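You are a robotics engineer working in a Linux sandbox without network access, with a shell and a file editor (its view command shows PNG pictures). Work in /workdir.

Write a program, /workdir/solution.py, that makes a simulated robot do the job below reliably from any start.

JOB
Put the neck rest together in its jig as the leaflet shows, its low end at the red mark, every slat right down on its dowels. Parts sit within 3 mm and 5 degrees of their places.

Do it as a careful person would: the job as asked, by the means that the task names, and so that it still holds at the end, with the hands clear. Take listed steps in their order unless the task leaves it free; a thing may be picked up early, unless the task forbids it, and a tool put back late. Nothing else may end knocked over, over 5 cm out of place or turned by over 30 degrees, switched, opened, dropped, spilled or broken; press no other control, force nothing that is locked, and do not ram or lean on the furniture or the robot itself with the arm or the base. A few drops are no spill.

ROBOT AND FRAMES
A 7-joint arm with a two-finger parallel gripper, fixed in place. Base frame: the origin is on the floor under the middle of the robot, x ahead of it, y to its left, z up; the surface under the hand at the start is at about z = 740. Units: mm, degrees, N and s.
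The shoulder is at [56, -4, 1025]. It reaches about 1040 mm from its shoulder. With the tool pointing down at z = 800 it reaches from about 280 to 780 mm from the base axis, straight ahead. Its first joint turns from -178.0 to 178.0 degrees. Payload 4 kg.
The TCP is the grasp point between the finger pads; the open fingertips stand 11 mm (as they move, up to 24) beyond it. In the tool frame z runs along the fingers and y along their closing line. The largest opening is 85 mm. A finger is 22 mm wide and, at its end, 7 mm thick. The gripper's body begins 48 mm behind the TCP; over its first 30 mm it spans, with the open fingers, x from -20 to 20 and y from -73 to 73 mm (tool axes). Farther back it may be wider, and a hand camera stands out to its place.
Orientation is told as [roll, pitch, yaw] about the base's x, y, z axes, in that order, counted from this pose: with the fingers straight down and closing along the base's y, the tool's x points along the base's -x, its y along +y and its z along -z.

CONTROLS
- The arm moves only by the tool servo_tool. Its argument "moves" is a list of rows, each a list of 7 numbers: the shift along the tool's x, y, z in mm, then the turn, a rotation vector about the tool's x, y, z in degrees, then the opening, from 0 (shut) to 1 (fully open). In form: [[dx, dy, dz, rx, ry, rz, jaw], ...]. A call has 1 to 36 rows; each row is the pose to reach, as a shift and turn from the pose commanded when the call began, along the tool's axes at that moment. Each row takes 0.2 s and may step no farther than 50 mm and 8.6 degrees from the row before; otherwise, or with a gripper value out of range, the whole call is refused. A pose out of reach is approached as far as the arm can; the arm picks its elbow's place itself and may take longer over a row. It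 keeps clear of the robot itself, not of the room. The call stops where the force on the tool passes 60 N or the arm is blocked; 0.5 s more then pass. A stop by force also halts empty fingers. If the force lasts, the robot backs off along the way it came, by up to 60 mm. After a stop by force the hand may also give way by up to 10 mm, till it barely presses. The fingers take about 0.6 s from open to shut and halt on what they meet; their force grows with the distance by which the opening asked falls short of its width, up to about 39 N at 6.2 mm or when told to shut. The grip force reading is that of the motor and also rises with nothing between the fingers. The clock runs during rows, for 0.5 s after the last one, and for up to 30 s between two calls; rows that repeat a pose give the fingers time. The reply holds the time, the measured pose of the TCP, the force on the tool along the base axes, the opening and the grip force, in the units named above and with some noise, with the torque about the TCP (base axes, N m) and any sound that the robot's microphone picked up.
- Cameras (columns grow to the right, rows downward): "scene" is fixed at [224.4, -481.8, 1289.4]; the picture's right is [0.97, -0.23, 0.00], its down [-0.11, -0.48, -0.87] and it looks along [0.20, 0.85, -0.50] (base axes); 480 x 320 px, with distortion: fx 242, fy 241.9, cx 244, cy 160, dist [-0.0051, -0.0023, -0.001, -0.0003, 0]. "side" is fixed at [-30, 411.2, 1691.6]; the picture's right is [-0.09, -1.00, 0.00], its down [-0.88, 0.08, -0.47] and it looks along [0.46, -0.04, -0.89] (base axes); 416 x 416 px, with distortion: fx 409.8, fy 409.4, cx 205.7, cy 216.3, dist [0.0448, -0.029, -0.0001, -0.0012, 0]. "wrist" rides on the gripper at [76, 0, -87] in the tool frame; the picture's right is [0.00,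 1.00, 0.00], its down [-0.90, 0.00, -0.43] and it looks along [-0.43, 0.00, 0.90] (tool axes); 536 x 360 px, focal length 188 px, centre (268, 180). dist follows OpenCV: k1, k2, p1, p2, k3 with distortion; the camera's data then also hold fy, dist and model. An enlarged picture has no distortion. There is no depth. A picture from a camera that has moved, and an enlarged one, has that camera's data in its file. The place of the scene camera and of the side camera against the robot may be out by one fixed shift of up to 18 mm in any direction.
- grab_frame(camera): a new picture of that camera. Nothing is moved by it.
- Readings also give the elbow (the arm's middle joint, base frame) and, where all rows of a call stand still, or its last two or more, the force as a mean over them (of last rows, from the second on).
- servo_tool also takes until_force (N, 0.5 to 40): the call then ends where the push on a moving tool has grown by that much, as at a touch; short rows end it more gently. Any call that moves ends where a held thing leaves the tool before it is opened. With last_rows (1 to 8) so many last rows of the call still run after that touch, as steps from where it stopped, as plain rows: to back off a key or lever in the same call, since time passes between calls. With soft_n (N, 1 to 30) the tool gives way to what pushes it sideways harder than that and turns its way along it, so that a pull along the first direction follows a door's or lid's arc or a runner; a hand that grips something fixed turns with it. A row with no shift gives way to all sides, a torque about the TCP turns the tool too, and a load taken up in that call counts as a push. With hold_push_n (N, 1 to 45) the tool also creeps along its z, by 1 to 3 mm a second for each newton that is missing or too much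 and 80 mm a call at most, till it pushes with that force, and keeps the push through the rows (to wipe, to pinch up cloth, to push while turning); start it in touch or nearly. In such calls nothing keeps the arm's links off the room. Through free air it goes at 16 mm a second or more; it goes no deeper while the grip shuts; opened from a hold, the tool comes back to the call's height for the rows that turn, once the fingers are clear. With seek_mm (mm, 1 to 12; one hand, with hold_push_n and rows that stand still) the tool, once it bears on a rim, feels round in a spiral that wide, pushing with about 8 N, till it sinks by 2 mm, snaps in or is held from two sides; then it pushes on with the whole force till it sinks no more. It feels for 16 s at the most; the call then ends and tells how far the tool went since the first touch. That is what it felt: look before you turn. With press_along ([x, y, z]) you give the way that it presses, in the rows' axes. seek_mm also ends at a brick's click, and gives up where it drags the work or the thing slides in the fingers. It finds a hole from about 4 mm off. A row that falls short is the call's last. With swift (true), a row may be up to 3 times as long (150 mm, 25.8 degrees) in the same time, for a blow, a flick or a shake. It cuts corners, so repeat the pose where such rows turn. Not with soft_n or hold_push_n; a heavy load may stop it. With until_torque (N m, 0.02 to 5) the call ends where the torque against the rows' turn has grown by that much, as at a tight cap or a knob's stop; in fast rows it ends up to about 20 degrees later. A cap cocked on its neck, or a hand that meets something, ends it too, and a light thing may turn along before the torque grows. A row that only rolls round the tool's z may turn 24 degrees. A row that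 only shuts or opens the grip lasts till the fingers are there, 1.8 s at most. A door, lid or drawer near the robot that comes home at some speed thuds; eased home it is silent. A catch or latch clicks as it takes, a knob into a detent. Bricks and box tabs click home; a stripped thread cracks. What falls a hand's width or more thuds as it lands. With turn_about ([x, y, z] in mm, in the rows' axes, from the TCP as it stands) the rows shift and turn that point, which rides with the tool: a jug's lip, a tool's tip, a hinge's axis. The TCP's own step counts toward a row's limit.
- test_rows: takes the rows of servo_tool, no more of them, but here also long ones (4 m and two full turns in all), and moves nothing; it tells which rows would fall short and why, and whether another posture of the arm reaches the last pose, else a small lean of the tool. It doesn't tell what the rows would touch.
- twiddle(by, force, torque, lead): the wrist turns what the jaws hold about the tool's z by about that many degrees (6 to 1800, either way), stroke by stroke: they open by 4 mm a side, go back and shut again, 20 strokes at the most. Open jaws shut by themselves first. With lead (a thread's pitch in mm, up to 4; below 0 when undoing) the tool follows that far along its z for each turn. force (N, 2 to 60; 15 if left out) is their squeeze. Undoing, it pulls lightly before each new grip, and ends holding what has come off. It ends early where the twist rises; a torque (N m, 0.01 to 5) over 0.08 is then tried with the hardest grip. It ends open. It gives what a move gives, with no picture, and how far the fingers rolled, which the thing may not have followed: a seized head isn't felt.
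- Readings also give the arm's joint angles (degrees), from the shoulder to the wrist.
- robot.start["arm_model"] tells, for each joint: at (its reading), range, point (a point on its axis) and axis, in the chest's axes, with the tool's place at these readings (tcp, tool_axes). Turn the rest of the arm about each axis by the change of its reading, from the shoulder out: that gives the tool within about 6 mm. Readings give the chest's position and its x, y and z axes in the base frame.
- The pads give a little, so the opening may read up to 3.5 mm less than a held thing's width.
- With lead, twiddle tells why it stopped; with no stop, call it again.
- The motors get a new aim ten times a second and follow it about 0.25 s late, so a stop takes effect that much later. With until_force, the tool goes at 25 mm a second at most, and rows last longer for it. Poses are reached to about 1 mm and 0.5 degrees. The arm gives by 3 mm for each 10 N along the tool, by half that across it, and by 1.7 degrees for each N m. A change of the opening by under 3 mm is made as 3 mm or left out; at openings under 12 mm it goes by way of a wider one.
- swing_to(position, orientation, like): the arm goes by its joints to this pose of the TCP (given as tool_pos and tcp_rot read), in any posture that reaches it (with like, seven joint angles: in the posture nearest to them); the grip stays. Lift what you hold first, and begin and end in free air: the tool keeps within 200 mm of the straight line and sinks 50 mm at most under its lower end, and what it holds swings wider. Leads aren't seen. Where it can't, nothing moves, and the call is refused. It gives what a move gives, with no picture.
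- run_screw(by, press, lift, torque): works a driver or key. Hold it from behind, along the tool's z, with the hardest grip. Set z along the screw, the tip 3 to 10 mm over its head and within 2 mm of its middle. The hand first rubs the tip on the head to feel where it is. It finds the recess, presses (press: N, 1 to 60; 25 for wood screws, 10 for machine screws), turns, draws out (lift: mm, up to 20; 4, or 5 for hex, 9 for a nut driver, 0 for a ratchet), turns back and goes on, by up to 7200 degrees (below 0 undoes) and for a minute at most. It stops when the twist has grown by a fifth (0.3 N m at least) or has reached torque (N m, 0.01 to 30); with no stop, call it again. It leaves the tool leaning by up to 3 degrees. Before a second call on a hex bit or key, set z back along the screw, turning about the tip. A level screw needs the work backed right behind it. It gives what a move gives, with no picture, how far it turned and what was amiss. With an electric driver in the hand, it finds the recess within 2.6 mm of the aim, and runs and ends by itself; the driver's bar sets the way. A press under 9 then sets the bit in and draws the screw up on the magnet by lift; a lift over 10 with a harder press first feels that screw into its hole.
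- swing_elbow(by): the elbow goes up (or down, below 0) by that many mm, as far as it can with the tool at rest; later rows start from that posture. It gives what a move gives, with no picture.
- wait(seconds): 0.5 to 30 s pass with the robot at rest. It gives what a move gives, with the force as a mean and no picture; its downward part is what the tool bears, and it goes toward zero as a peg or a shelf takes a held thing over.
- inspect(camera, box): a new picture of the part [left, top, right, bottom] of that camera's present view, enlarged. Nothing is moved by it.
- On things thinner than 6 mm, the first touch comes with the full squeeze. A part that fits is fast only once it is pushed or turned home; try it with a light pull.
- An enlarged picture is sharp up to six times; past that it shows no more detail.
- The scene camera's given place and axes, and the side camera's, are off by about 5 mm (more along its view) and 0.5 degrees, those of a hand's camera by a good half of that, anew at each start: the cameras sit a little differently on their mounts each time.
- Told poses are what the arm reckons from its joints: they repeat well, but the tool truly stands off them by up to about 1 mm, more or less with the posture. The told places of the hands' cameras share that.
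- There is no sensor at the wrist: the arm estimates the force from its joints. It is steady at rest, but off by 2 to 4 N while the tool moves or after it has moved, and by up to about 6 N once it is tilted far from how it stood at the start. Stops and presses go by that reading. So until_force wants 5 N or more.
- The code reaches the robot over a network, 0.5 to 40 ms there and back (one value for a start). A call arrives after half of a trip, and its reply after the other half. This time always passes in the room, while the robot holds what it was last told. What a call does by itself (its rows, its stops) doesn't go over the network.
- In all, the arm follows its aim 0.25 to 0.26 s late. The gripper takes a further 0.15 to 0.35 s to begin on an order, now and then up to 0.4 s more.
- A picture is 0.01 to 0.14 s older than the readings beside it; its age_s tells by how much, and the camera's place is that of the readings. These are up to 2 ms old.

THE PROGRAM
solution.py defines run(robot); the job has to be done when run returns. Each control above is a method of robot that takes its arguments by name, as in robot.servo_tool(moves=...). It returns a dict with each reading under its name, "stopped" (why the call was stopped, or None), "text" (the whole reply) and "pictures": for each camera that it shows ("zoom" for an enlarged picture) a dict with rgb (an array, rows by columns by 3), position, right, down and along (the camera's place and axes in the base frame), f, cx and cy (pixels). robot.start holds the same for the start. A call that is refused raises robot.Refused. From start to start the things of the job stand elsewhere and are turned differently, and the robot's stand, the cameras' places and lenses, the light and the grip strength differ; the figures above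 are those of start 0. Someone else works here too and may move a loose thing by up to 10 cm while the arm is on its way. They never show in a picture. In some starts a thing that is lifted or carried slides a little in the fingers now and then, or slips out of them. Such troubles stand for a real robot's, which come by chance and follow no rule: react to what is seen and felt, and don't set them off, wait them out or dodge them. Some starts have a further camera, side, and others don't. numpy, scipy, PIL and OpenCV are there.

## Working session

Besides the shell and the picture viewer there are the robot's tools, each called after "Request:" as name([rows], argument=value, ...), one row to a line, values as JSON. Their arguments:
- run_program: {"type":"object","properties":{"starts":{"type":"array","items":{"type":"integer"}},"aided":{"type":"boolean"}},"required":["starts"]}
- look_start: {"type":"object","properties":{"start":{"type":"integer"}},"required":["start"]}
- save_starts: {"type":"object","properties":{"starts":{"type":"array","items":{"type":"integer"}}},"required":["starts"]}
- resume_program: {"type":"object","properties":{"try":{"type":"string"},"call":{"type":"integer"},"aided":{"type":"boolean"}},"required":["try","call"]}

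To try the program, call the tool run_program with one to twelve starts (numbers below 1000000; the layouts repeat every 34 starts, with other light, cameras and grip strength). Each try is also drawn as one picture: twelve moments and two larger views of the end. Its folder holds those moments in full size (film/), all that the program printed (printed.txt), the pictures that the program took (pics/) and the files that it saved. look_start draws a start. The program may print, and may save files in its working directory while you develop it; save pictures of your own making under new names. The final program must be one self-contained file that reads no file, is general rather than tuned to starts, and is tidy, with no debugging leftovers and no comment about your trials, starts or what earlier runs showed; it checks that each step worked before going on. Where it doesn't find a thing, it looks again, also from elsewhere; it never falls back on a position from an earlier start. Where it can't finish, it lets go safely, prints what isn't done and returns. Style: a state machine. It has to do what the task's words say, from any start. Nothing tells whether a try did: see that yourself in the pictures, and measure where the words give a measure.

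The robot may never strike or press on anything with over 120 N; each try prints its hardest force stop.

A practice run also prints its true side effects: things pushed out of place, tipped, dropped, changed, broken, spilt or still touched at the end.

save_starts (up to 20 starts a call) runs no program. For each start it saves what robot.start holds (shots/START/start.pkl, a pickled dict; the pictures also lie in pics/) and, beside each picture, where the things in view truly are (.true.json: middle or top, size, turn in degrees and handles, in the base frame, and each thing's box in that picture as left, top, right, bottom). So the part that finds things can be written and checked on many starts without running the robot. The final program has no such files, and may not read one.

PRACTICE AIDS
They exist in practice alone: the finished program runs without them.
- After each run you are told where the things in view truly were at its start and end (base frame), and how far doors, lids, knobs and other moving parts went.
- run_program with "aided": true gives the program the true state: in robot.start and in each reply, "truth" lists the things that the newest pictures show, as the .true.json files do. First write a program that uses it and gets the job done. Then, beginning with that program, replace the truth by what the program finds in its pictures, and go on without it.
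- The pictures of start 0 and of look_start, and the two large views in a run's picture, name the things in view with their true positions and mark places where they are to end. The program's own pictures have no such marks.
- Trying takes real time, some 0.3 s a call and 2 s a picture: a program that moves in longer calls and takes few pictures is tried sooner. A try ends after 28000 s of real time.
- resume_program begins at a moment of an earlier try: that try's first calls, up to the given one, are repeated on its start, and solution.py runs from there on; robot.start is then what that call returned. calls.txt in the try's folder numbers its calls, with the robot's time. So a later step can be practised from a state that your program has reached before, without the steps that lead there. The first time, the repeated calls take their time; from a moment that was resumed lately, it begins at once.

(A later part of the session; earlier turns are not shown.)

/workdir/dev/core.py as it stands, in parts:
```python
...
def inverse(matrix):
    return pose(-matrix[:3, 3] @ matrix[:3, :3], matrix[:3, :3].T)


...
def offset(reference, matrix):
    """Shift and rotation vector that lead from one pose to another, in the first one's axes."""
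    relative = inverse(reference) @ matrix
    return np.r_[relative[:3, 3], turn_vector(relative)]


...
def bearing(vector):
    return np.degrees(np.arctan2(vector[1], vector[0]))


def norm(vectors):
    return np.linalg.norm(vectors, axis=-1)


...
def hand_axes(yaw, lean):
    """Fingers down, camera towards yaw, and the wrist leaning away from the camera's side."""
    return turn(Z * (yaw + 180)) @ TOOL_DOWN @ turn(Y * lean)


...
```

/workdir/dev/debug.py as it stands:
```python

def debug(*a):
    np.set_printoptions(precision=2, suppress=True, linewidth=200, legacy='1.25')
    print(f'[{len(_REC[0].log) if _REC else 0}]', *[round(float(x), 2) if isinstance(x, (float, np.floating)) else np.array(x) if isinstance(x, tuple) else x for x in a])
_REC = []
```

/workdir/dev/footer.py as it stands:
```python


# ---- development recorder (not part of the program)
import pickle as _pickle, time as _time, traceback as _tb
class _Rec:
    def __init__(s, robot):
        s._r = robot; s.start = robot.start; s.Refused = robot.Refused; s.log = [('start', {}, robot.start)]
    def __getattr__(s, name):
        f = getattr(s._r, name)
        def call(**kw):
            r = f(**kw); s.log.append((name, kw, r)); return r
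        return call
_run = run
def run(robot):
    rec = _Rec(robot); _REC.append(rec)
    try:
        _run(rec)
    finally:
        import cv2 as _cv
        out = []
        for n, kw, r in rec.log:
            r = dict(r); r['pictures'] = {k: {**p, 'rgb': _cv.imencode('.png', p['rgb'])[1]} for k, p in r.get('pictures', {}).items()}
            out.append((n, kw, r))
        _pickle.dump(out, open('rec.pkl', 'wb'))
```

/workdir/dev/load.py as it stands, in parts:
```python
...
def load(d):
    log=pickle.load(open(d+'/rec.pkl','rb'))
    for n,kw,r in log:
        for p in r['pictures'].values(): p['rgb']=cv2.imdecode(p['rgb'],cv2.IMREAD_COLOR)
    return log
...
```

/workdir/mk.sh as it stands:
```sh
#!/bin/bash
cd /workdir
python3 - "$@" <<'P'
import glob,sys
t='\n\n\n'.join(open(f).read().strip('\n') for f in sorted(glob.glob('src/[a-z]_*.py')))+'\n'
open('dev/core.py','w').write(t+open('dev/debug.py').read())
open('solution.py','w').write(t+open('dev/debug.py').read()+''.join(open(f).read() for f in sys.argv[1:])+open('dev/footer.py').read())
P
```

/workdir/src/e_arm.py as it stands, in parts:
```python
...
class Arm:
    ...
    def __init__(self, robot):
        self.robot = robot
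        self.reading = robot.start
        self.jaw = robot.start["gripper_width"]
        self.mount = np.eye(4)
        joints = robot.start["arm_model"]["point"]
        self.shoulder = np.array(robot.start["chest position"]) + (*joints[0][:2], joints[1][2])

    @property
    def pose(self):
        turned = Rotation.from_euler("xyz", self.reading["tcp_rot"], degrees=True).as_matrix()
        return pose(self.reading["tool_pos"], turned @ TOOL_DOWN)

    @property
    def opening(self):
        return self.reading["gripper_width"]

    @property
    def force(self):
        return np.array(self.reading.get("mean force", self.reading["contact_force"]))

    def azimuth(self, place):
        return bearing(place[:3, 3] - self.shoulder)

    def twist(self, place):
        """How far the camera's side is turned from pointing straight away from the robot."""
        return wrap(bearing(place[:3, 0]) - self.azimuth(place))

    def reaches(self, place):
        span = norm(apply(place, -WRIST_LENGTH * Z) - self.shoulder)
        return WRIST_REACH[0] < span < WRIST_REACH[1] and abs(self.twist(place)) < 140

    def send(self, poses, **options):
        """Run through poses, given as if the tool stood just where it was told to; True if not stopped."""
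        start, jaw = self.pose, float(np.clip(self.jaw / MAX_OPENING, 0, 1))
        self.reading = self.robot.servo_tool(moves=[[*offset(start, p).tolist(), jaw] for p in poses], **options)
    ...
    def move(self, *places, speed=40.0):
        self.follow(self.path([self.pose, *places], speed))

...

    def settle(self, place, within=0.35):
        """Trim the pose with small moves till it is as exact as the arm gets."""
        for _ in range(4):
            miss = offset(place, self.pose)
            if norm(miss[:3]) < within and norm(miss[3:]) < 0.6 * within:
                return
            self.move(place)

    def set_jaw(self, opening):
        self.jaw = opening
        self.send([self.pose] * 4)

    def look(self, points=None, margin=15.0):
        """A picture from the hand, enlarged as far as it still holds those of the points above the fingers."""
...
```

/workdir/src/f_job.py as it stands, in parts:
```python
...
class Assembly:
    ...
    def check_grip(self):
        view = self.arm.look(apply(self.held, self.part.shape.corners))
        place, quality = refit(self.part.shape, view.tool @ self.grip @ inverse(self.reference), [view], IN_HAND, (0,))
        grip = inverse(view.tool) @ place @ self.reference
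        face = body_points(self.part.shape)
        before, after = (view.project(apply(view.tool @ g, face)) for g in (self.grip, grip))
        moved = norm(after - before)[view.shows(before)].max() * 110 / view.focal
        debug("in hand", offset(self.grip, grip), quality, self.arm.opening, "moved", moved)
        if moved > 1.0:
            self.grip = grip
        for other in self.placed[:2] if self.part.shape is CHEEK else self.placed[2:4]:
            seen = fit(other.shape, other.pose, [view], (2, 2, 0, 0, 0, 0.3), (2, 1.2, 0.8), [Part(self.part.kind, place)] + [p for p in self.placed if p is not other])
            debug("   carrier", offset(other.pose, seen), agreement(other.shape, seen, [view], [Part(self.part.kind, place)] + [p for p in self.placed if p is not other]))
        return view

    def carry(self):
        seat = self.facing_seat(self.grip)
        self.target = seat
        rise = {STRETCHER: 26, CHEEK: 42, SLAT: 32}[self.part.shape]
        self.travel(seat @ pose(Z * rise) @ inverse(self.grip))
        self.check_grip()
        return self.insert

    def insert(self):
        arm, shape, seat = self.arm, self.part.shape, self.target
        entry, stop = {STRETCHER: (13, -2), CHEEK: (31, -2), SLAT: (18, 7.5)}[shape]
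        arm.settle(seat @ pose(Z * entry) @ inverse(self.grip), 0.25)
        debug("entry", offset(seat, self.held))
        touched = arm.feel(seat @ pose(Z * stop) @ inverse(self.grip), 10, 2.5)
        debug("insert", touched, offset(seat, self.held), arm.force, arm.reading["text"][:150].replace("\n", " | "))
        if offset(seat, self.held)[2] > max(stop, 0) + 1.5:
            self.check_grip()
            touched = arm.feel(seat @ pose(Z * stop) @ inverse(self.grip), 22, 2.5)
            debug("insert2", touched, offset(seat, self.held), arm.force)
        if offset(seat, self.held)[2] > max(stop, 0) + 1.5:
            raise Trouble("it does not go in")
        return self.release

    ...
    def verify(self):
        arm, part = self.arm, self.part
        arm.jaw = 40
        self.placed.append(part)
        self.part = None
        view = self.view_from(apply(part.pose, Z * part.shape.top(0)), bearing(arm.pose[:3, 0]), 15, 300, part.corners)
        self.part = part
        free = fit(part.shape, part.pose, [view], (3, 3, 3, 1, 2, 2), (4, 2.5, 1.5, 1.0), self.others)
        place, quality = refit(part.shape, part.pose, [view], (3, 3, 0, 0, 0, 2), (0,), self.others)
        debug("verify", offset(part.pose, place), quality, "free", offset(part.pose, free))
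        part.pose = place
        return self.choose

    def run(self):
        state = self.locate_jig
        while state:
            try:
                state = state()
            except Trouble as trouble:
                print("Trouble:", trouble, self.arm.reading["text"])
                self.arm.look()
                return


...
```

```bash
cd /workdir && cut -c1-170 runs/014_start5/printed.txt | sed 's/time:.*//' | head -150; python3 - <<'E'
import pickle
log=pickle.load(open('runs/014_start5/rec.pkl','rb'))
last=None
for i,(n,kw,r) in enumerate(log):
    if n=='servo_tool' and len(kw['moves'])>9 and 'until_force' not in kw: print(i,r['time'],len(kw['moves']),r['tool_pos'],r['tcp_rot'],r['joint angles'],r['elbow'])
print(log[0][2]['arm_model'])
E
```

```text
[19] jig [ 474.51 -149.34  752.08] 0.01 [-2.06  1.47  8.27  0.26  0.07 -0.01] [0.69 0.67]
[31] survey [('dark', [-5.0, 340.0, -12.0]), ('pale', [-19.0, 278.0, -12.0]), ('stretcher', [-45.0, 166.0, -12.0]), ('stretcher', [-40.0, 219.0, -12.0]), ('cheek', [-14.0
[31] == step 0 stretcher [434.93  69.63 740.08] [ 7.45 -0.   38.33] 26.0 0.87 True
[33] approach [ 0.47 -0.25 -0.    0.   -0.   -0.03] 0.43
[35] approach [ 0.05 -0.25 -0.    0.    0.   -0.26] 0.41
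[40] down [-0.41  0.26  0.41 -0.18 -0.4  -0.06] 26.0
[41] shut 16.1 25.9 [ 0.26  2.61 -0.13] [-0.38  0.26  0.31 -0.15 -0.4  -0.16]
[42] taken [ 0.18 -0.02  0.    0.    0.    0.28] 0.44 vs plan [-0.56 -0.22  0.2  -0.16  0.35  0.15] free [-0.46 -0.01  0.82  0.01 -1.06 -0.02]
[44] in hand [ 0.25 -0.01  0.51  0.02 -0.04 -0.06] 0.5 16.1 moved 0.33
[48] entry [-0.58  0.24 13.24  0.03  0.05 -0.02]
[49] insert False [ 0.22 -0.36 -0.36  0.03  0.05 -0.02] [ 2.  -0.3  3.6] 
[50] released 23.9 [ 1.79 -0.63  0.68]
[53] verify [ 0.23  0.29 -0.   -0.   -0.   -0.05] 0.51 free [-0.06  0.29 -0.13 -0.03 -0.61 -0.05]
[53] == step 1 stretcher [429.75  16.84 740.08] [-4.19  0.   37.66] 26.0 2.3 True
[55] approach [-0.12  0.32 -0.   -0.    0.   -0.01] 0.36
[57] approach [-0.64 -0.2  -0.   -0.    0.   -0.02] 0.38
[62] down [ 0.18  0.24 -0.44  0.16 -0.2  -0.35] 26.0
[63] shut 16.1 25.9 [ 1.8   1.04 -0.01] [ 0.19  0.24 -0.54  0.04 -0.2  -0.25]
[64] taken [ 0.67  0.47 -0.   -0.    0.    0.11] 0.37 vs plan [ 0.72  0.17 -0.6  -0.09 -0.17 -0.22] free [ 0.03 -0.01  0.19  0.01  0.81  0.04]
[66] in hand [-0.44 -0.01  1.17  0.01  0.21  0.03] 0.48 16.1 moved 0.7
[70] entry [ 0.55 -0.19 13.36 -0.09 -0.17  0.27]
[71] insert True [0.22 0.58 3.82 0.2  0.33 0.02] [ 2.2  2.5 -1.5] 
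[72] in hand [-1.    0.02  1.54 -0.01  1.87  0.07] 0.56 16.1 moved 2.62
[73] insert2 False [ 0.04  0.47  1.31  0.    0.3  -0.04] [1.  2.1 7. ]
[74] released 23.9 [ 2.12  1.02 -1.13]
[77] verify [ 0.15 -0.2  -0.    0.    0.    0.15] 0.56 free [ 0.28 -0.14 -0.55  0.16  0.19  0.15]
[77] == step 2 cheek [424.04 240.4  740.08] [17.6   0.   58.82] 30.0 0.5 True
[79] approach [ 0.39 -0.07  0.    0.   -0.   -0.07] 0.41
[81] approach [ 0.04 -0.01 -0.    0.   -0.   -0.01] 0.35
[86] down [-0.25  0.05 -0.39 -0.06  0.2  -0.13] 29.9
[87] shut 20.0 25.7 [-0.12  1.73 -0.57] [-0.22  0.15 -0.49 -0.09  0.2  -0.03]
[88] taken [-0.4   0.41  0.   -0.   -0.    0.05] 0.35 vs plan [-0.03  0.35 -0.43  0.07  0.22 -0.01] free [-0.19  0.    0.41 -0.01  0.09 -0.02]
[90] in hand [ 0.05 -0.   -0.17  0.   -0.02 -0.02] 0.38 20.0 moved 0.15
[90]    carrier [-1.12  0.09  0.   -0.    0.   -0.02] [0.81 0.27]
[90]    carrier [0. 0. 0. 0. 0. 0.] [0. 0.]
[94] entry [ 0.31 -0.4  31.7   0.07  0.02  0.32]
[95] insert False [ 0.52  0.01 -0.06 -0.12 -0.18 -0.04] [2.6 2.2 3. ] 
[96] released 28.3 [1.43 1.79 0.57]
[99] verify [ 0.3   0.43  0.    0.    0.   -0.05] 0.38 free [ 0.25  0.51  0.14  0.07  0.02 -0.03]
[99] == step 3 cheek [460.1  314.32 740.08] [17.6   0.   58.82] 30.0 0.52 True
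[101] approach [ 0.18 -0.1  -0.    0.    0.   -0.  ] 0.35
[103] approach [-0.08  0.07  0.    0.   -0.   -0.09] 0.32
[108] down [-0.73 -0.34 -0.23  0.15 -0.2  -0.16] 30.4
[109] shut 20.0 26.0 [-0.62  1.97  0.95] [-0.67 -0.34 -0.42  0.15 -0.1  -0.16]
[110] taken [ 0.09  0.8   0.   -0.   -0.    0.15] 0.35 vs plan [ 1.04  0.32 -0.17 -0.14 -0.09 -0.08] free [-0.1  -0.01  0.21 -0.02  0.05 -0.02]
[112] in hand [-0.3  -0.02  0.18  0.    0.16 -0.02] 0.41 20.0 moved 0.33
[112]    carrier [-0.01  0.1   0.   -0.    0.    0.12] [0.82 0.28]
[112]    carrier [0. 0. 0. 0. 0. 0.] [0. 0.]
[116] entry [ 0.38 -0.09 31.03 -0.04 -0.09 -0.21]
[117] insert False [-0.01 -0.68 -0.1  -0.14 -0.19 -0.25] [0.  1.6 3.5] 
[118] released 28.3 [ 0.93  2.57 -0.09]
[121] verify [-0.28 -0.27  0.    0.    0.   -0.12] 0.38 free [-0.57 -0.18  0.17  0.08  0.3  -0.09]
[121] == step 4 pale [455.51 128.28 740.08] [ 7.26 -0.   27.75] 39.0 0.34 True
[123] approach [-0.04 -0.12  0.    0.   -0.    0.05] 0.61
[125] approach [-0.24  0.11  0.    0.   -0.   -0.03] 0.41
[130] down [ 0.12  0.04 -0.45 -0.09  0.   -0.02] 40.3
[131] shut 28.9 25.6 [ 0.86  1.43 -1.11] [ 0.21  0.03 -0.42 -0.09  0.   -0.02]
[132] taken [ 0.19 -0.43 -0.    0.   -0.    0.05] 0.41 vs plan [-0.18 -0.18 -0.37 -0.09  0.03  0.05] free [-0.16 -0.    0.28  0.   -0.42 -0.01]
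[134] in hand [ 0.16 -0.08  0.1   0.02  0.15 -0.03] 0.37 28.9 moved 0.22
[134]    carrier [ 0.05 -0.4  -0.   -0.   -0.   -0.16] [0.8  0.51]
[134]    carrier [0. 0. 0. 0. 0. 0.] [0. 0.]
[138] entry [-0.33 -0.02 17.16  0.3   0.4  -0.38]
[139] insert False [ 0.32  0.24  8.    0.01 -0.11 -0.12] [ 1.8  2.  -1.7] 
[140] released 32.0 [ 1.4  2.  -1.4]
[142] before press [ 0.98  0.42  1.54 -0.17 -0.26 -0.09]
[144] pressed True -0.33 [ 0.4  1.5 -1.4]
[147] verify [ 0.7   0.33  0.    0.    0.   -0.04] 0.39 free [ 0.97  0.36 -0.14  0.37  0.74 -0.  ]
[147] == step 5 dark [469.17 191.15 740.08] [-7.26  0.   27.75] 39.0 0.42 True
[149] approach [-0.29  0.22 -0.    0.    0.    0.  ] 0.51
[151] approach [ 0.29  0.02 -0.    0.    0.   -0.01] 0.39
[156] down [-0.25  0.08 -0.57 -0.11  0.1  -0.28] 40.0
[157] shut 29.1 26.4 [0.52 0.85 0.11] [-0.25  0.08 -0.57 -0.08  0.1  -0.37]
[158] taken [ 0.09  0.36 -0.    0.    0.    0.04] 0.38 vs plan [ 0.59  0.19 -0.51  0.18  0.04 -0.28] free [ 0.29  0.   -0.11 -0.    0.3  -0.01]
[160] in hand [-0.11  0.01  0.7  -0.    0.26  0.04] 0.36 29.1 moved 0.18
[160]    carrier [ 0.01 -0.61 -0.   -0.   -0.   -0.17] [0.7  0.62]
[160]    carrier [0. 0. 0. 0. 0. 0.] [0. 0.]
[161] entry [-0.04 -0.01 18.24 -0.02 -0.09 -0.01]
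[162] insert False [ 0.17 -0.09  6.98 -0.02 -0.1  -0.11] [ 1.9 -0.5 -2.2] 
[163] released 32.0 [ 1.11  0.34 -0.66]
[165] before press [-0.93 -0.27  1.85 -0.09  0.74 -0.04]
[167] pressed True -0.02 [ 1.6  2.2 -0.2]
[170] verify [-0.98 -0.79  0.   -0.   -0.   -0.02] 0.38 free [-0.3  -0.95 -1.18  0.31 -0.06 -0.01]
[170] == step 6 pale [ 498.9  -405.45  740.08] [-7.26  0.   27.75] 37.0 1.76 True
[172] approach [-0.98  0.02  0.    0.    0.    0.  ] 0.55
[174] approach [ 0.56  0.08  0.   -0.   -0.   -0.02] 0.38
[179] down [ 0.23 -0.04 -0.42 -0.2   0.2   0.01] 36.9
[180] shut 28.9 26.1 [ 1.97  3.06 -0.12] [-0.08 -0.14  0.85 -0.2   0.2   0.01]
[181] taken [ 0.08  0.51  0.   -0.    0.   -0.  ] 0.42 vs plan [-0.1   0.18  0.64  0.13  0.14  0.06] free [ 0.02  0.01  0.36 -0.    0.29 -0.01]
[183] in hand [-0.37  0.02  0.48 -0.    0.03 -0.01] 0.42 28.9 moved 0.42
[183]    carrier [ 0.15 -0.73  0.   -0.    0.   -0.16] [0.6  0.66]
[183]    carrier [0. 0. 0. 0. 0. 0.] [0. 0.]
[187] entry [ 0.25 -0.47 18.21 -0.07 -0.11  0.27]
[188] insert False [ 0.02 -0.04  7.48  0.14 -0.   -0.01] [3.1 0.9 1.4] 
[189] released 32.0 [1.19 1.54 0.06]
[191] before press [-0.73 -0.41  1.73  0.01  0.08 -0.11]
[193] pressed True 0.09 [-0.7  1.4 -1. ]
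[196] verify [-0.3  -0.7   0.   -0.   -0.   -0.16] 0.39 free [-0.22 -0.4   1.46 -0.44  0.58 -0.3 ]
[196] == step 7 pale [ 469.49 -457.27  740.08] [-7.26  0.   27.75] 39.0 0.81 True
[198] approach [-0.7  -0.17  0.    0.    0.    0.09] 0.53
[200] approach [ 0.79  0.2   0.   -0.    0.   -0.01] 0.42
[205] down [-0.25  0.66  0.06 -0.16 -0.    0.17] 40.0
[206] shut 28.9 25.7 [ 0.51  1.44 -0.8 ] [-0.25  0.66  0.06 -0.06  0.    0.17]
[207] taken [-0.25 -0.17 -0.   -0.    0.   -0.05] 0.43 vs plan [ 0.27  0.25  0.25 -0.   -0.01  0.14] free [ 0.04  0.    0.29 -0.    0.27 -0.  ]
[209] in hand [-0.29  0.01  0.65 -0.    0.27 -0.04] 0.44 28.9 moved 0.32
[209]    carrier [-0.25 -0.51 -0.   -0.    0.   -0.19] [0.64 0.64]
[209]    carrier [0. 0. 0. 0. 0. 0.] [0. 0.]
[213] entry [-0.52 -0.37 17.92  0.19 -0.09 -0.4 ]
[214] insert False [ 0.66  0.25  7.93  0.11  0.19 -0.01] [ 1.  1. -2.] 
[215] released 32.0 [ 0.55  1.07 -0.58]
[217] before press [-0.11 -0.17  2.44  0.04  0.58 -0.28]
[219] pressed True 0.04 [ 0.9  1.9 -0.2]
[222] verify [ 0.72 -1.05 -0.   -0.    0.   -0.23] 0.45 free [ 0.86 -1.14  0.14 -0.9   0.38 -0.38]
[222] == step 8 pale [ 432.18 -627.59  740.08] [-0.45  0.   27.76] 39.0 5.62 True
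[225] approach [-0.29  0.08 -0.   -0.    0.   -0.03] 0.63
[227] approach [-0.24 -0.09  0.   -0.    0.    0.02] 0.55
[232] down [-0.09 -0.08  1.05  0.3  -0.3  -0.16] 40.0
[233] shut 28.9 25.9 [ 1.18  2.66 -0.74] [ 0.    0.43  0.76  0.21  0.2  -0.33]
[234] taken [0.04 0.02 0.   0.   0.   0.05] 0.52 vs plan [-0.6   0.25  0.41 -0.05  0.18 -0.43] free [ 0.67  0.    1.57 -0.02  1.24  0.  ]
[237] in hand [-0.18 -0.01  0.63 -0.01  0.25  0.04] 0.67 28.9 moved 0.12
[237]    carrier [-0.68 -0.74 -0.   -0.    0.   -0.24] [0.57 0.64]
[237]    carrier [0. 0. 0. 0. 0. 0.] [0. 0.]
[241] entry [-0.8   0.13 18.71 -0.16 -0.2   0.12]
[242] insert False [ 0.3   0.48  6.85  0.01  0.05 -0.25] [ 1.6  1.7 -0.9] 
[243] released 32.0 [ 1.59  1.69 -0.59]
[245] before press [ 0.28 -0.16  3.24  0.32  1.45 -0.23]
[247] pressed True -0.03 [-0.7  2.1 -0.4]
[250] verify [ 0.68 -0.2  -0.   -0.   -0.   -0.19] 0.41 free [ 1.14 -0.45 -0.25 -0.67  0.78 -0.5 ]
[250] == step 9 dark [ 436.99 -514.41  740.08] [ 7.26 -0.   27.75] 39.0 0.86 True
Trouble: a move fell short (out of reach or blocked) 
tool_pos: [434.7, -474.1, 910.4]
tcp_rot: [0.3, 17.4, 168.1]
contact_force: [0.3, 1.6, 0.3]
moment: [-0.13, -0.01, -0.15]
gripper_width: 40.0
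grasp_force: 0.0
joint angles: [-87.5, 85.0, -114.4, 79.3, -88.8, -97.6, 175.6]
elbow: [64.1, -419.0, 1067.1]
out of reach, approached as far as the arm can: row 18 (row 18: joint 7 at its end (1 is at the shoulder); short by 14.0 mm and 3.0 degrees)
joints allow a turn about the tool's z of: [350.0, 0.0]
chest position: [-0.1, -0.1, 1024.8]
chest axes: [[1.0, 0.0, 0.0], [0.0, 1.0, 0.0], [0.0, 0.0, 1.0]]
1 4.1 18 [460.0, 3.8, 1056.7] [-0.1, 0.0, -96.5] [-45.2, 26.3, -69.2, 88.3, 24.7, 82.6, 58.2] [181.2, -135.0, 1405.1]
2 8.4 19 [459.5, 3.2, 1057.1] [0.0, 0.1, -179.4] [-34.0, 18.2, -46.6, 88.8, 13.4, 78.7, -13.3] [161.0, -76.8, 1426.0]
7 16.8 18 [468.5, -50.7, 937.2] [0.2, 19.8, 92.8] [14.8, 21.7, 9.9, 105.1, 19.5, 56.3, -104.1] [213.1, 35.1, 1414.8]
9 19.3 10 [468.3, -137.5, 955.0] [-0.2, -4.7, 108.0] [-19.4, 23.4, 3.0, 94.6, -5.4, 65.0, -47.4] [216.0, -60.9, 1411.0]
11 23.0 16 [472.4, -155.1, 955.5] [0.0, -10.0, 178.2] [-25.2, 29.9, -10.2, 85.1, 7.8, 75.3, 11.5] [247.2, -94.1, 1390.0]
13 26.8 16 [466.1, -171.7, 954.7] [0.1, -5.1, -112.0] [-38.3, 25.7, -27.3, 94.6, 18.4, 64.1, 72.9] [197.0, -116.0, 1404.8]
15 29.3 10 [461.3, -258.2, 937.1] [-0.1, 19.9, -97.2] [-62.8, 41.3, -36.1, 78.6, 5.2, 75.1, 113.5] [180.0, -248.0, 1342.9]
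17 33.8 20 [405.2, -152.1, 883.1] [-0.2, 10.0, 178.0] [-36.3, 17.7, -10.7, 122.0, -2.0, 31.6, 25.9] [158.9, -79.0, 1426.1]
19 38.3 19 [402.5, 280.4, 1144.4] [0.0, 14.9, 179.8] [15.9, 13.1, -40.3, 78.7, 20.8, 82.8, -56.2] [148.8, 18.1, 1435.9]
23 47.7 20 [402.2, -419.3, 1144.4] [-0.1, 15.0, 180.0] [-49.8, 25.9, 15.7, 57.4, -20.2, 90.7, 62.1] [175.1, -144.8, 1402.8]
27 58.4 33 [504.0, 351.1, 1145.8] [0.0, 15.2, 179.7] [27.3, 31.2, -35.8, 53.1, 30.5, 91.6, -54.7] [254.0, 93.0, 1386.9]
31 64.6 12 [427.6, 69.7, 908.3] [-0.2, 17.9, 179.0] [-11.5, 12.3, -29.8, 127.8, 25.9, 26.5, -39.5] [144.0, -23.0, 1437.1]
42 80.2 23 [544.2, -141.7, 816.5] [0.0, 17.3, 89.8] [-1.5, 40.7, 7.0, 96.9, 19.0, 42.1, -97.6] [335.0, -12.0, 1343.1]
53 97.5 20 [425.5, 16.8, 908.4] [0.0, 10.0, -179.8] [-14.7, 13.7, -20.8, 122.1, 9.8, 35.4, -12.5] [153.3, -30.0, 1434.1]
64 113.0 23 [404.6, -144.2, 816.5] [-0.2, 9.6, 90.0] [-2.7, 28.8, 16.9, 122.4, 2.2, 26.8, -74.5] [264.0, -14.8, 1393.1]
77 131.7 20 [442.9, 241.1, 929.4] [-0.1, 17.9, -178.1] [36.4, 18.3, -3.7, 111.4, 19.8, 37.6, -52.2] [169.0, 74.0, 1423.9]
88 149.3 27 [491.6, -249.5, 855.0] [0.5, 18.0, -179.9] [-60.1, 35.4, -34.4, 108.1, 21.4, 27.3, 15.7] [174.8, -211.8, 1369.9]
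99 168.3 21 [476.1, 315.7, 927.8] [-0.2, 17.9, -173.8] [16.0, 32.6, -41.4, 97.8, 44.2, 51.3, -70.9] [276.0, 55.1, 1382.1]
110 184.5 20 [490.7, -49.9, 851.8] [-0.3, 17.8, -179.7] [-40.0, 30.7, -42.2, 122.2, 50.8, 23.5, -39.9] [217.2, -141.1, 1389.1]
121 202.2 10 [447.5, 128.9, 897.0] [0.2, 17.5, 178.4] [-12.0, 22.9, -46.5, 121.7, 47.4, 35.9, -69.3] [214.1, -40.0, 1414.0]
132 218.8 29 [354.3, -142.3, 844.4] [-4.2, 17.9, 89.0] [-21.7, 20.5, -14.6, 134.3, 51.4, 28.9, -128.3] [193.2, -58.9, 1419.1]
147 240.0 20 [462.3, 191.4, 898.7] [-0.2, 18.2, 179.8] [-2.0, 27.3, -45.8, 115.3, 50.2, 40.7, -76.1] [247.9, -14.0, 1401.0]
158 256.8 31 [386.4, -141.0, 849.1] [-10.3, 17.9, 87.3] [-16.8, 20.1, -9.1, 134.0, 56.7, 23.6, -134.7] [195.8, -46.9, 1420.0]
170 274.9 21 [491.7, -406.0, 898.8] [0.1, 18.0, -178.0] [-75.4, 46.9, -46.2, 81.7, 25.0, 50.4, 31.5] [130.0, -296.0, 1315.7]
181 291.5 30 [420.6, -141.7, 857.3] [-16.7, 17.6, 85.3] [14.9, 21.2, 30.9, 134.5, 25.3, 8.6, -104.1] [211.0, 33.8, 1416.0]
196 313.1 21 [460.4, -456.7, 896.1] [-0.5, 17.8, 179.5] [-70.5, 43.9, -26.2, 77.2, 4.6, 51.2, 49.7] [151.1, -275.0, 1330.1]
207 329.9 31 [451.5, -141.9, 868.9] [-23.2, 16.5, 83.2] [20.1, 22.1, 38.3, 134.3, -22.0, 2.6, -58.7] [215.1, 49.1, 1412.9]
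222 351.3 19 [433.1, -507.6, 919.9] [-0.2, 28.8, 177.9] [-79.8, 43.8, -25.3, 77.3, -10.7, 48.0, 67.3] [105.0, -285.8, 1330.9]
234 369.9 28 [483.6, -209.7, 880.2] [-22.3, 30.0, 93.1] [-24.7, 24.6, -13.9, 129.9, -76.6, -25.9, 15.5] [215.0, -77.9, 1407.9]
250 393.4 19 [434.7, -474.1, 910.4] [0.3, 17.4, 168.1] [-87.5, 85.0, -114.4, 79.3, -88.8, -97.6, 175.6] [64.1, -419.0, 1067.1]
{'at': [-48.05, 43.65, -95.7, 88.33, 43.59, 95.1, 135.01], 'range': [[-175.0, 175.0], [-126.0, 126.0], [-175.0, 175.0], [2.0, 145.0], [-175.0, 175.0], [-117.0, 117.0], [-175.0, 175.0]], 'point': [[60.0, 0.0, -128.4], [56.0, -3.6, 0.0], [148.3, -115.9, 152.2], [241.9, -220.9, 308.8], [385.3, -71.3, 331.9], [459.9, 3.4, 341.4], [459.8, 3.6, 173.9]], 'axis': [[0.0, 0.0, 1.0], [0.7437, 0.6685, 0.0], [-0.4614, 0.5133, -0.7236], [-0.5552, 0.4691, 0.6868], [-0.7052, -0.7033, -0.0897], [-0.7062, 0.708, 0.0001], [-0.0005, -0.0007, 1.0]], 'slides': [False, False, False, False, False, False, False], 'tcp': [459.9, 3.7, 31.9], 'tool_axes': [[-1.0, 0.001, -0.0005], [0.001, 1.0, 0.0007], [0.0005, 0.0007, -1.0]]}
```

View /workdir/runs/014_start5/film.png

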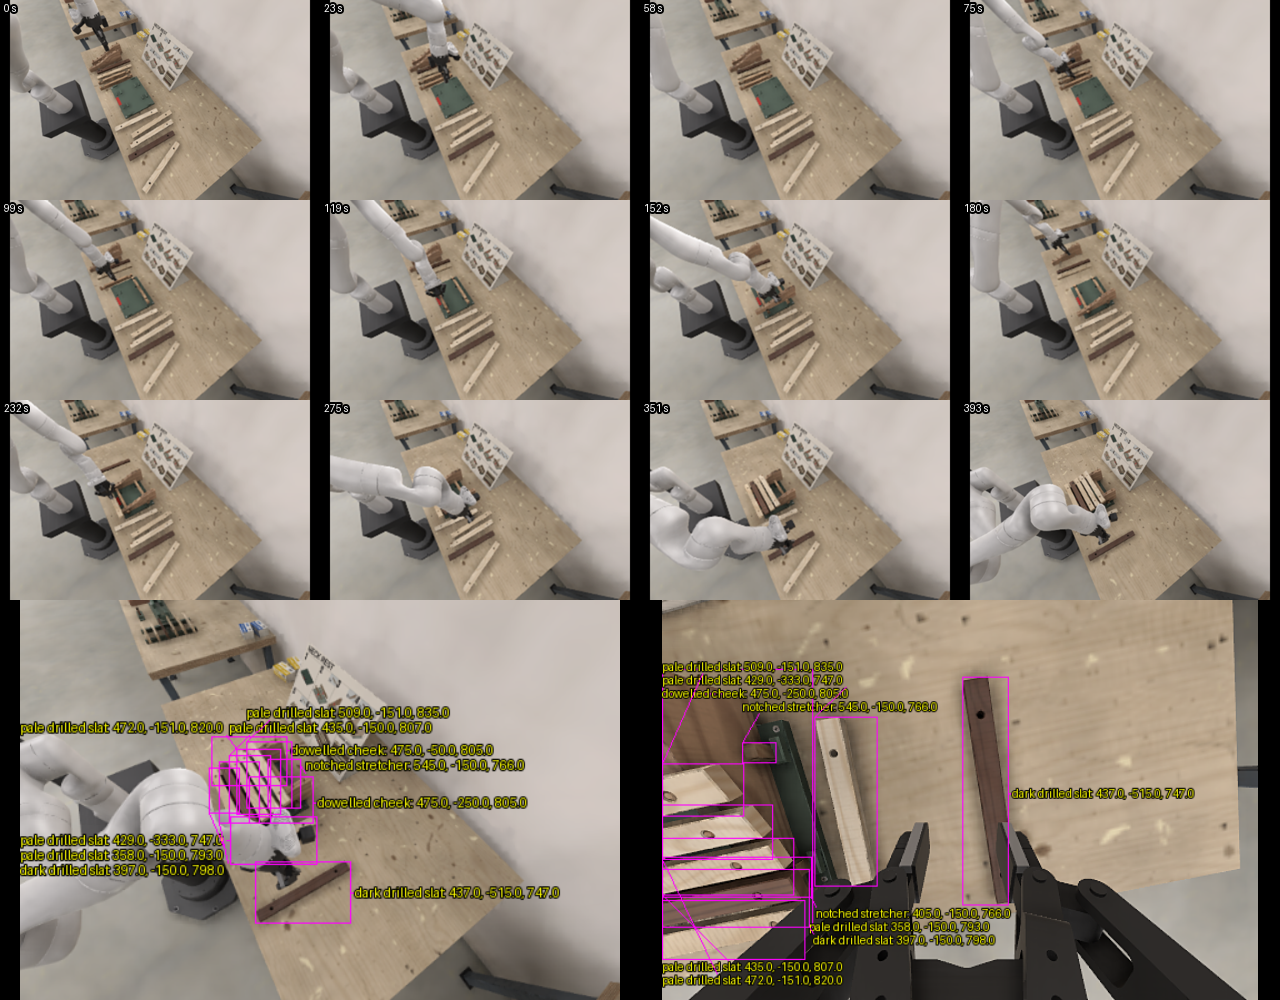

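```bash
cd /workdir && cat > dev/calls.py <<'E'
import sys,pickle,numpy as np
np.set_printoptions(precision=2,suppress=True,linewidth=220)
log=pickle.load(open(sys.argv[1]+'/rec.pkl','rb'))
for i in range(int(sys.argv[2]),min(int(sys.argv[3]),len(log))):
    n,kw,r=log[i]
    if 'tool_pos' in r:
        print(i+1,n,r['time'],len(kw.get('moves',[])),np.array(kw.get('moves',[[0]])[-1]),{k:v for k,v in kw.items() if k!='moves'},r['tool_pos'],r['tcp_rot'],r['contact_force'],r['gripper_width'],r['grasp_force'],r['stopped'],*([r['joint angles']] if len(sys.argv)>4 else []))
    else: print(i+1,n,{k:v for k,v in kw.items() if k!='moves'},r['text'][:150] if n=='test_rows' else '')
E
python3 dev/calls.py runs/014_start5 53 78; python3 dev/calls.py runs/014_start5 206 224; sed -n 2p runs/014_start5/printed.txt
```

```text
54 servo_tool 97.5 20 [-92.9  118.29  42.67  19.28  -4.15 -88.03   0.31] {} [425.5, 16.8, 908.4] [0.0, 10.0, -179.8] [-0.1, 2.1, -0.8] 26.0 0.0 None
55 inspect {'camera': 'wrist', 'box': [144, 50, 390, 216]} 
56 servo_tool 99.3 6 [-17.54  -0.34  99.12   0.03   0.    -0.16   0.31] {} [425.1, 18.0, 807.5] [0.0, 10.0, -179.8] [1.5, 1.6, 0.2] 26.0 0.0 None
57 inspect {'camera': 'wrist', 'box': [108, 0, 429, 216]} 
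58 servo_tool 100.5 3 [-0.3   1.06 -0.05  0.02  0.   -0.14  0.31] {} [425.4, 16.6, 807.5] [0.0, 10.0, -179.3] [1.5, 2.4, -1.8] 26.0 0.1 None
59 servo_tool 101.6 3 [-0.58 -0.35 -0.1  -0.06  0.    0.35  0.31] {} [424.5, 16.8, 807.3] [0.0, 10.0, -179.8] [1.6, 3.1, -1.0] 26.0 0.1 None
60 servo_tool 102.7 3 [ 0.33 -0.14 -0.14  0.02  0.   -0.14  0.31] {} [424.5, 16.8, 807.3] [0.0, 10.0, -179.8] [1.6, 3.1, -1.0] 26.0 0.1 None
61 servo_tool 103.8 3 [ 0.33 -0.14 -0.14  0.02  0.   -0.14  0.31] {} [424.5, 16.8, 807.3] [0.0, 10.0, -179.8] [1.6, 3.1, -1.0] 26.0 0.1 None
62 servo_tool 106.1 9 [-4.84 -0.14 29.16  0.02  0.   -0.14  0.31] {'until_force': 9} [424.9, 16.7, 778.2] [-0.1, 9.8, -179.3] [1.7, 0.4, -0.5] 26.0 0.1 None
63 servo_tool 107.8 4 [0. 0. 0. 0. 0. 0. 0.] {} [424.9, 16.7, 778.3] [0.0, 9.8, -179.4] [2.7, 2.1, 1.5] 16.1 25.9 None
64 inspect {'camera': 'wrist', 'box': [107, 0, 429, 216]} 
65 servo_tool 113.0 23 [-15.53 161.04 -41.3  -15.33   0.09  89.06   0.  ] {} [404.6, -144.2, 816.5] [-0.2, 9.6, 90.0] [1.1, 0.3, -1.4] 16.1 25.8 None
66 inspect {'camera': 'wrist', 'box': [107, 0, 429, 216]} 
67 servo_tool 114.1 3 [-1.84  0.39 13.02 -0.07  0.23 -0.21  0.  ] {} [403.7, -144.6, 802.9] [0.1, 10.0, 90.5] [0.6, 0.8, -0.2] 16.1 25.6 None
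68 servo_tool 115.2 3 [ 0.05 -0.55 -0.46  0.14 -0.17  0.29  0.  ] {} [405.3, -144.6, 803.9] [-0.2, 9.5, 90.0] [0.6, 2.7, -1.0] 16.1 25.7 None
69 servo_tool 116.3 3 [-0.13  1.05  0.53 -0.07  0.33 -0.21  0.  ] {} [404.2, -144.7, 802.9] [-0.4, 10.2, 90.0] [1.9, 0.9, -2.0] 16.1 25.8 None
70 servo_tool 117.4 3 [-0.06 -0.06 -0.47 -0.27 -0.37 -0.21  0.  ] {} [404.1, -145.0, 803.7] [0.0, 10.0, 90.5] [2.3, 0.7, -1.9] 16.1 25.8 None
71 servo_tool 119.5 8 [-3.1  -0.16 15.04  0.04 -0.17  0.29  0.  ] {'until_force': 10} [404.7, -145.0, 794.2] [-0.3, 9.5, 90.2] [2.2, 2.5, -1.5] 16.1 25.5 stopped in row 8: the force on the tool changed by as much as was asked; the commanded pose now lies on the row's line, as far along as the tool got
72 inspect {'camera': 'wrist', 'box': [107, 0, 429, 216]} 
73 servo_tool 121.0 5 [-1.87  0.5   7.32 -0.21  2.2   0.05  0.  ] {'until_force': 22} [404.7, -144.6, 790.0] [-0.1, 11.4, 90.1] [1.0, 2.1, 7.0] 16.1 25.9 None
74 servo_tool 123.1 4 [0.   0.   0.   0.   0.   0.   0.28] {} [404.7, -144.5, 790.0] [0.0, 11.4, 90.2] [2.2, 1.0, -1.2] 23.9 0.0 None
75 servo_tool 125.2 8 [ 11.86  -0.   -58.82   0.     0.     0.     0.28] {} [403.7, -144.6, 846.5] [-0.1, 11.4, 90.2] [1.3, 1.0, -2.5] 23.9 0.0 None
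76 servo_tool 127.1 7 [ -56.14   -1.04 -141.45   -0.1     3.6    -0.      0.47] {} [404.4, -60.7, 973.7] [0.2, 15.3, 90.4] [1.5, 0.9, -2.5] 40.0 0.1 None
77 inspect {'camera': 'wrist', 'box': [125, 17, 411, 209]} 
78 servo_tool 131.7 20 [-302.63  -39.21  -36.49   26.45    2.25  -87.93    0.35] {} [442.9, 241.1, 929.4] [-0.1, 17.9, -178.1] [2.4, 3.0, -0.3] 29.9 0.1 None
207 inspect {'camera': 'wrist', 'box': [105, 0, 426, 216]} 
208 servo_tool 329.9 31 [  20.64 -316.09  -98.15  -10.86   17.16   89.54    0.  ] {} [451.5, -141.9, 868.9] [-23.2, 16.5, 83.2] [1.7, 2.1, -2.4] 28.9 25.5 None
209 inspect {'camera': 'wrist', 'box': [106, 0, 427, 216]} 
210 servo_tool 331.0 3 [-4.95 -0.32 14.95 -0.2   0.1   0.    0.  ] {} [457.9, -141.8, 853.7] [-23.2, 16.5, 83.2] [1.7, 1.6, -0.5] 28.9 26.0 None
211 servo_tool 332.1 3 [ 0.19 -0.14 -0.72 -0.2   0.1   0.    0.  ] {} [458.2, -141.8, 854.6] [-22.7, 16.3, 83.3] [1.7, 0.8, -1.1] 28.9 26.3 None
212 servo_tool 333.2 3 [-0.03  0.48 -0.03  0.27  0.32  0.01  0.  ] {} [458.1, -141.7, 854.3] [-22.9, 16.9, 83.3] [0.6, 0.6, -0.1] 28.9 26.2 None
213 servo_tool 334.3 3 [ 0.13  0.27 -0.23  0.07 -0.23  0.24  0.  ] {} [457.4, -141.2, 854.2] [-23.2, 16.5, 82.7] [1.4, 0.7, -1.4] 28.9 26.1 None
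214 servo_tool 336.0 6 [-2.7  -0.38 10.07 -0.06 -0.09 -0.44  0.  ] {'until_force': 10} [461.7, -142.5, 845.2] [-23.1, 16.4, 83.2] [1.0, 1.0, -2.0] 28.9 25.8 None
215 servo_tool 337.3 4 [0.   0.   0.   0.   0.   0.   0.38] {} [461.7, -142.5, 845.1] [-22.9, 16.9, 83.2] [0.6, 1.3, -0.2] 32.0 0.1 None
216 servo_tool 338.6 4 [  6.89   0.05 -20.89   0.     0.     0.     0.38] {} [453.4, -142.0, 865.1] [-22.9, 16.8, 83.3] [1.3, 1.3, -0.4] 32.0 0.0 None
217 inspect {'camera': 'wrist', 'box': [106, 0, 428, 216]} 
218 servo_tool 340.4 4 [0. 0. 0. 0. 0. 0. 0.] {} [453.4, -141.9, 865.1] [-22.9, 16.8, 83.3] [1.3, 1.3, -0.4] 0.0 20.6 None
219 servo_tool 343.0 11 [-7.31 -0.05 22.33  0.    0.    0.    0.  ] {'until_force': 15} [459.8, -142.6, 851.0] [-23.1, 16.6, 83.2] [0.9, 1.9, -0.2] 0.0 15.6 stopped in row 11: the force on the tool changed by as much as was asked; the commanded pose now lies on the row's line, as far along as the tool got
220 servo_tool 344.3 4 [  9.26  -0.04 -28.53   0.     0.     0.     0.  ] {} [448.8, -142.3, 878.2] [-23.2, 16.6, 83.2] [0.7, 2.4, -0.8] 0.0 20.6 None
221 servo_tool 346.6 8 [ -39.24  -82.56 -138.58  -23.2    -1.58    0.32    0.47] {} [480.0, -62.8, 1020.0] [0.0, 15.2, 83.1] [2.4, 1.6, -0.6] 40.0 0.1 None
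222 inspect {'camera': 'wrist', 'box': [106, 5, 420, 216]} 
223 servo_tool 351.3 19 [405.67  -6.33 213.03  35.67  10.36 -88.2    0.46] {} [433.1, -507.6, 919.9] [-0.2, 28.8, 177.9] [0.0, 1.2, -0.6] 40.0 0.2 None
224 servo_tool 353.6 9 [-17.42 103.34  15.23  11.     3.13 -19.09   0.46] {} [422.0, -609.8, 898.0] [-0.2, 32.1, -159.9] [1.0, 2.2, 0.0] 40.0 0.1 None
[31] survey [('dark', [-5.0, 340.0, -12.0]), ('pale', [-19.0, 278.0, -12.0]), ('stretcher', [-45.0, 166.0, -12.0]), ('stretcher', [-40.0, 219.0, -12.0]), ('cheek', [-14.0, 464.0, -12.0]), ('dark', [-38.0, -365.0, -12.0]), ('pale', [24.0, -256.0, -12.0]), ('pale', [-5.0, -308.0, -12.0]), ('pale', [-45.0, -183.0, -12.0]), ('pale', [-42.0, -478.0, -12.0]), ('cheek', [-50.0, 390.0, -12.0])] []
```

```bash
cd /workdir && python3 - <<'E'
s=open('src/e_arm.py').read()
old=s[s.index("    def settle("):s.index("    def set_jaw(")]
new='''    @property
    def contorted(self):
        angles = self.reading["joint angles"]
        return abs(angles[2]) > 70 or abs(angles[4]) > 85 or angles[5] < 15

    def straighten(self):
        """Swing the joints back to the plain posture, elbow up; this needs free air round the hand."""
        place = self.pose
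        self.reading = self.robot.swing_to(position=self.reading["tool_pos"], orientation=self.reading["tcp_rot"],
                                           like=[self.azimuth(place), 20, 0, 90, 0, 70, self.twist(place)])

    def settle(self, place):
        """Go to a pose nearby, and trim it till it is about as exact as the arm gets."""
        for _ in range(4):
            miss = offset(place, self.pose)
            if norm(miss[:3]) + 1.5 * norm(miss[3:]) < 1.2:
                return
            self.move(place)

'''
s=s.replace(old,new)
open('src/e_arm.py','w').write(s)
s=open('src/f_job.py').read()
s=s.replace("inverse(self.grip), 0.25)","inverse(self.grip))")
s=s.replace("""        part.pose = place
        return self.choose
""","""        part.pose = place
        if arm.contorted:
            debug("contorted", arm.reading["joint angles"])
            arm.move(pose(self.jig[:3, 3] + 340 * Z, hand_axes(bearing(arm.pose[:3, 0]), 0)))
            arm.straighten()
            debug("straightened", arm.reading["joint angles"], arm.reading["stopped"])
        return self.choose
""")
s=s.replace("""        debug("insert", touched, offset(seat, self.held), arm.force, arm.reading["text"][:150].replace("\\n", " | "))
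        if offset(seat, self.held)[2] > max(stop, 0) + 1.5:
            self.check_grip()
""","""        debug("insert", touched, offset(seat, self.held), arm.force, arm.reading["joint angles"])
        self.check_grip()
        if offset(seat, self.held)[2] > max(stop, 0) + 2.0:
""")
s=s.replace("""        if offset(seat, self.held)[2] > max(stop, 0) + 1.5:
            raise""","""        if offset(seat, self.held)[2] > max(stop, 0) + 2.0:
            raise""")
old=s[s.index("        for other in self.placed[:2] if"):s.index("        return view\n")]
s=s.replace(old,"")
s=s.replace("""                print("Trouble:", trouble, self.arm.reading["text"])
                self.arm.look()
""","""                print("Trouble:", state.__name__, trouble, self.arm.reading["text"].replace("\\n", " | "))
                self.arm.look()
                self.arm.robot.grab_frame(camera="scene")
""")
open('src/f_job.py','w').write(s)
s=open('dev/footer.py').read()
s=s.replace("        import cv2 as _cv","        print('\\n' * 3 + '.' * 1200)\n        import cv2 as _cv") if False else s
s=open('dev/debug.py').read()
s=s.replace("else x for x in a])","else x for x in a], file=_LOG, flush=True)").replace("_REC = []","_REC = []\nimport sys as _sys\n_LOG = open('debug.txt', 'w') if __name__ != 'core' else _sys.stdout")
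open('dev/debug.py','w').write(s)
E
./mk.sh
```

```text
(no output)
```

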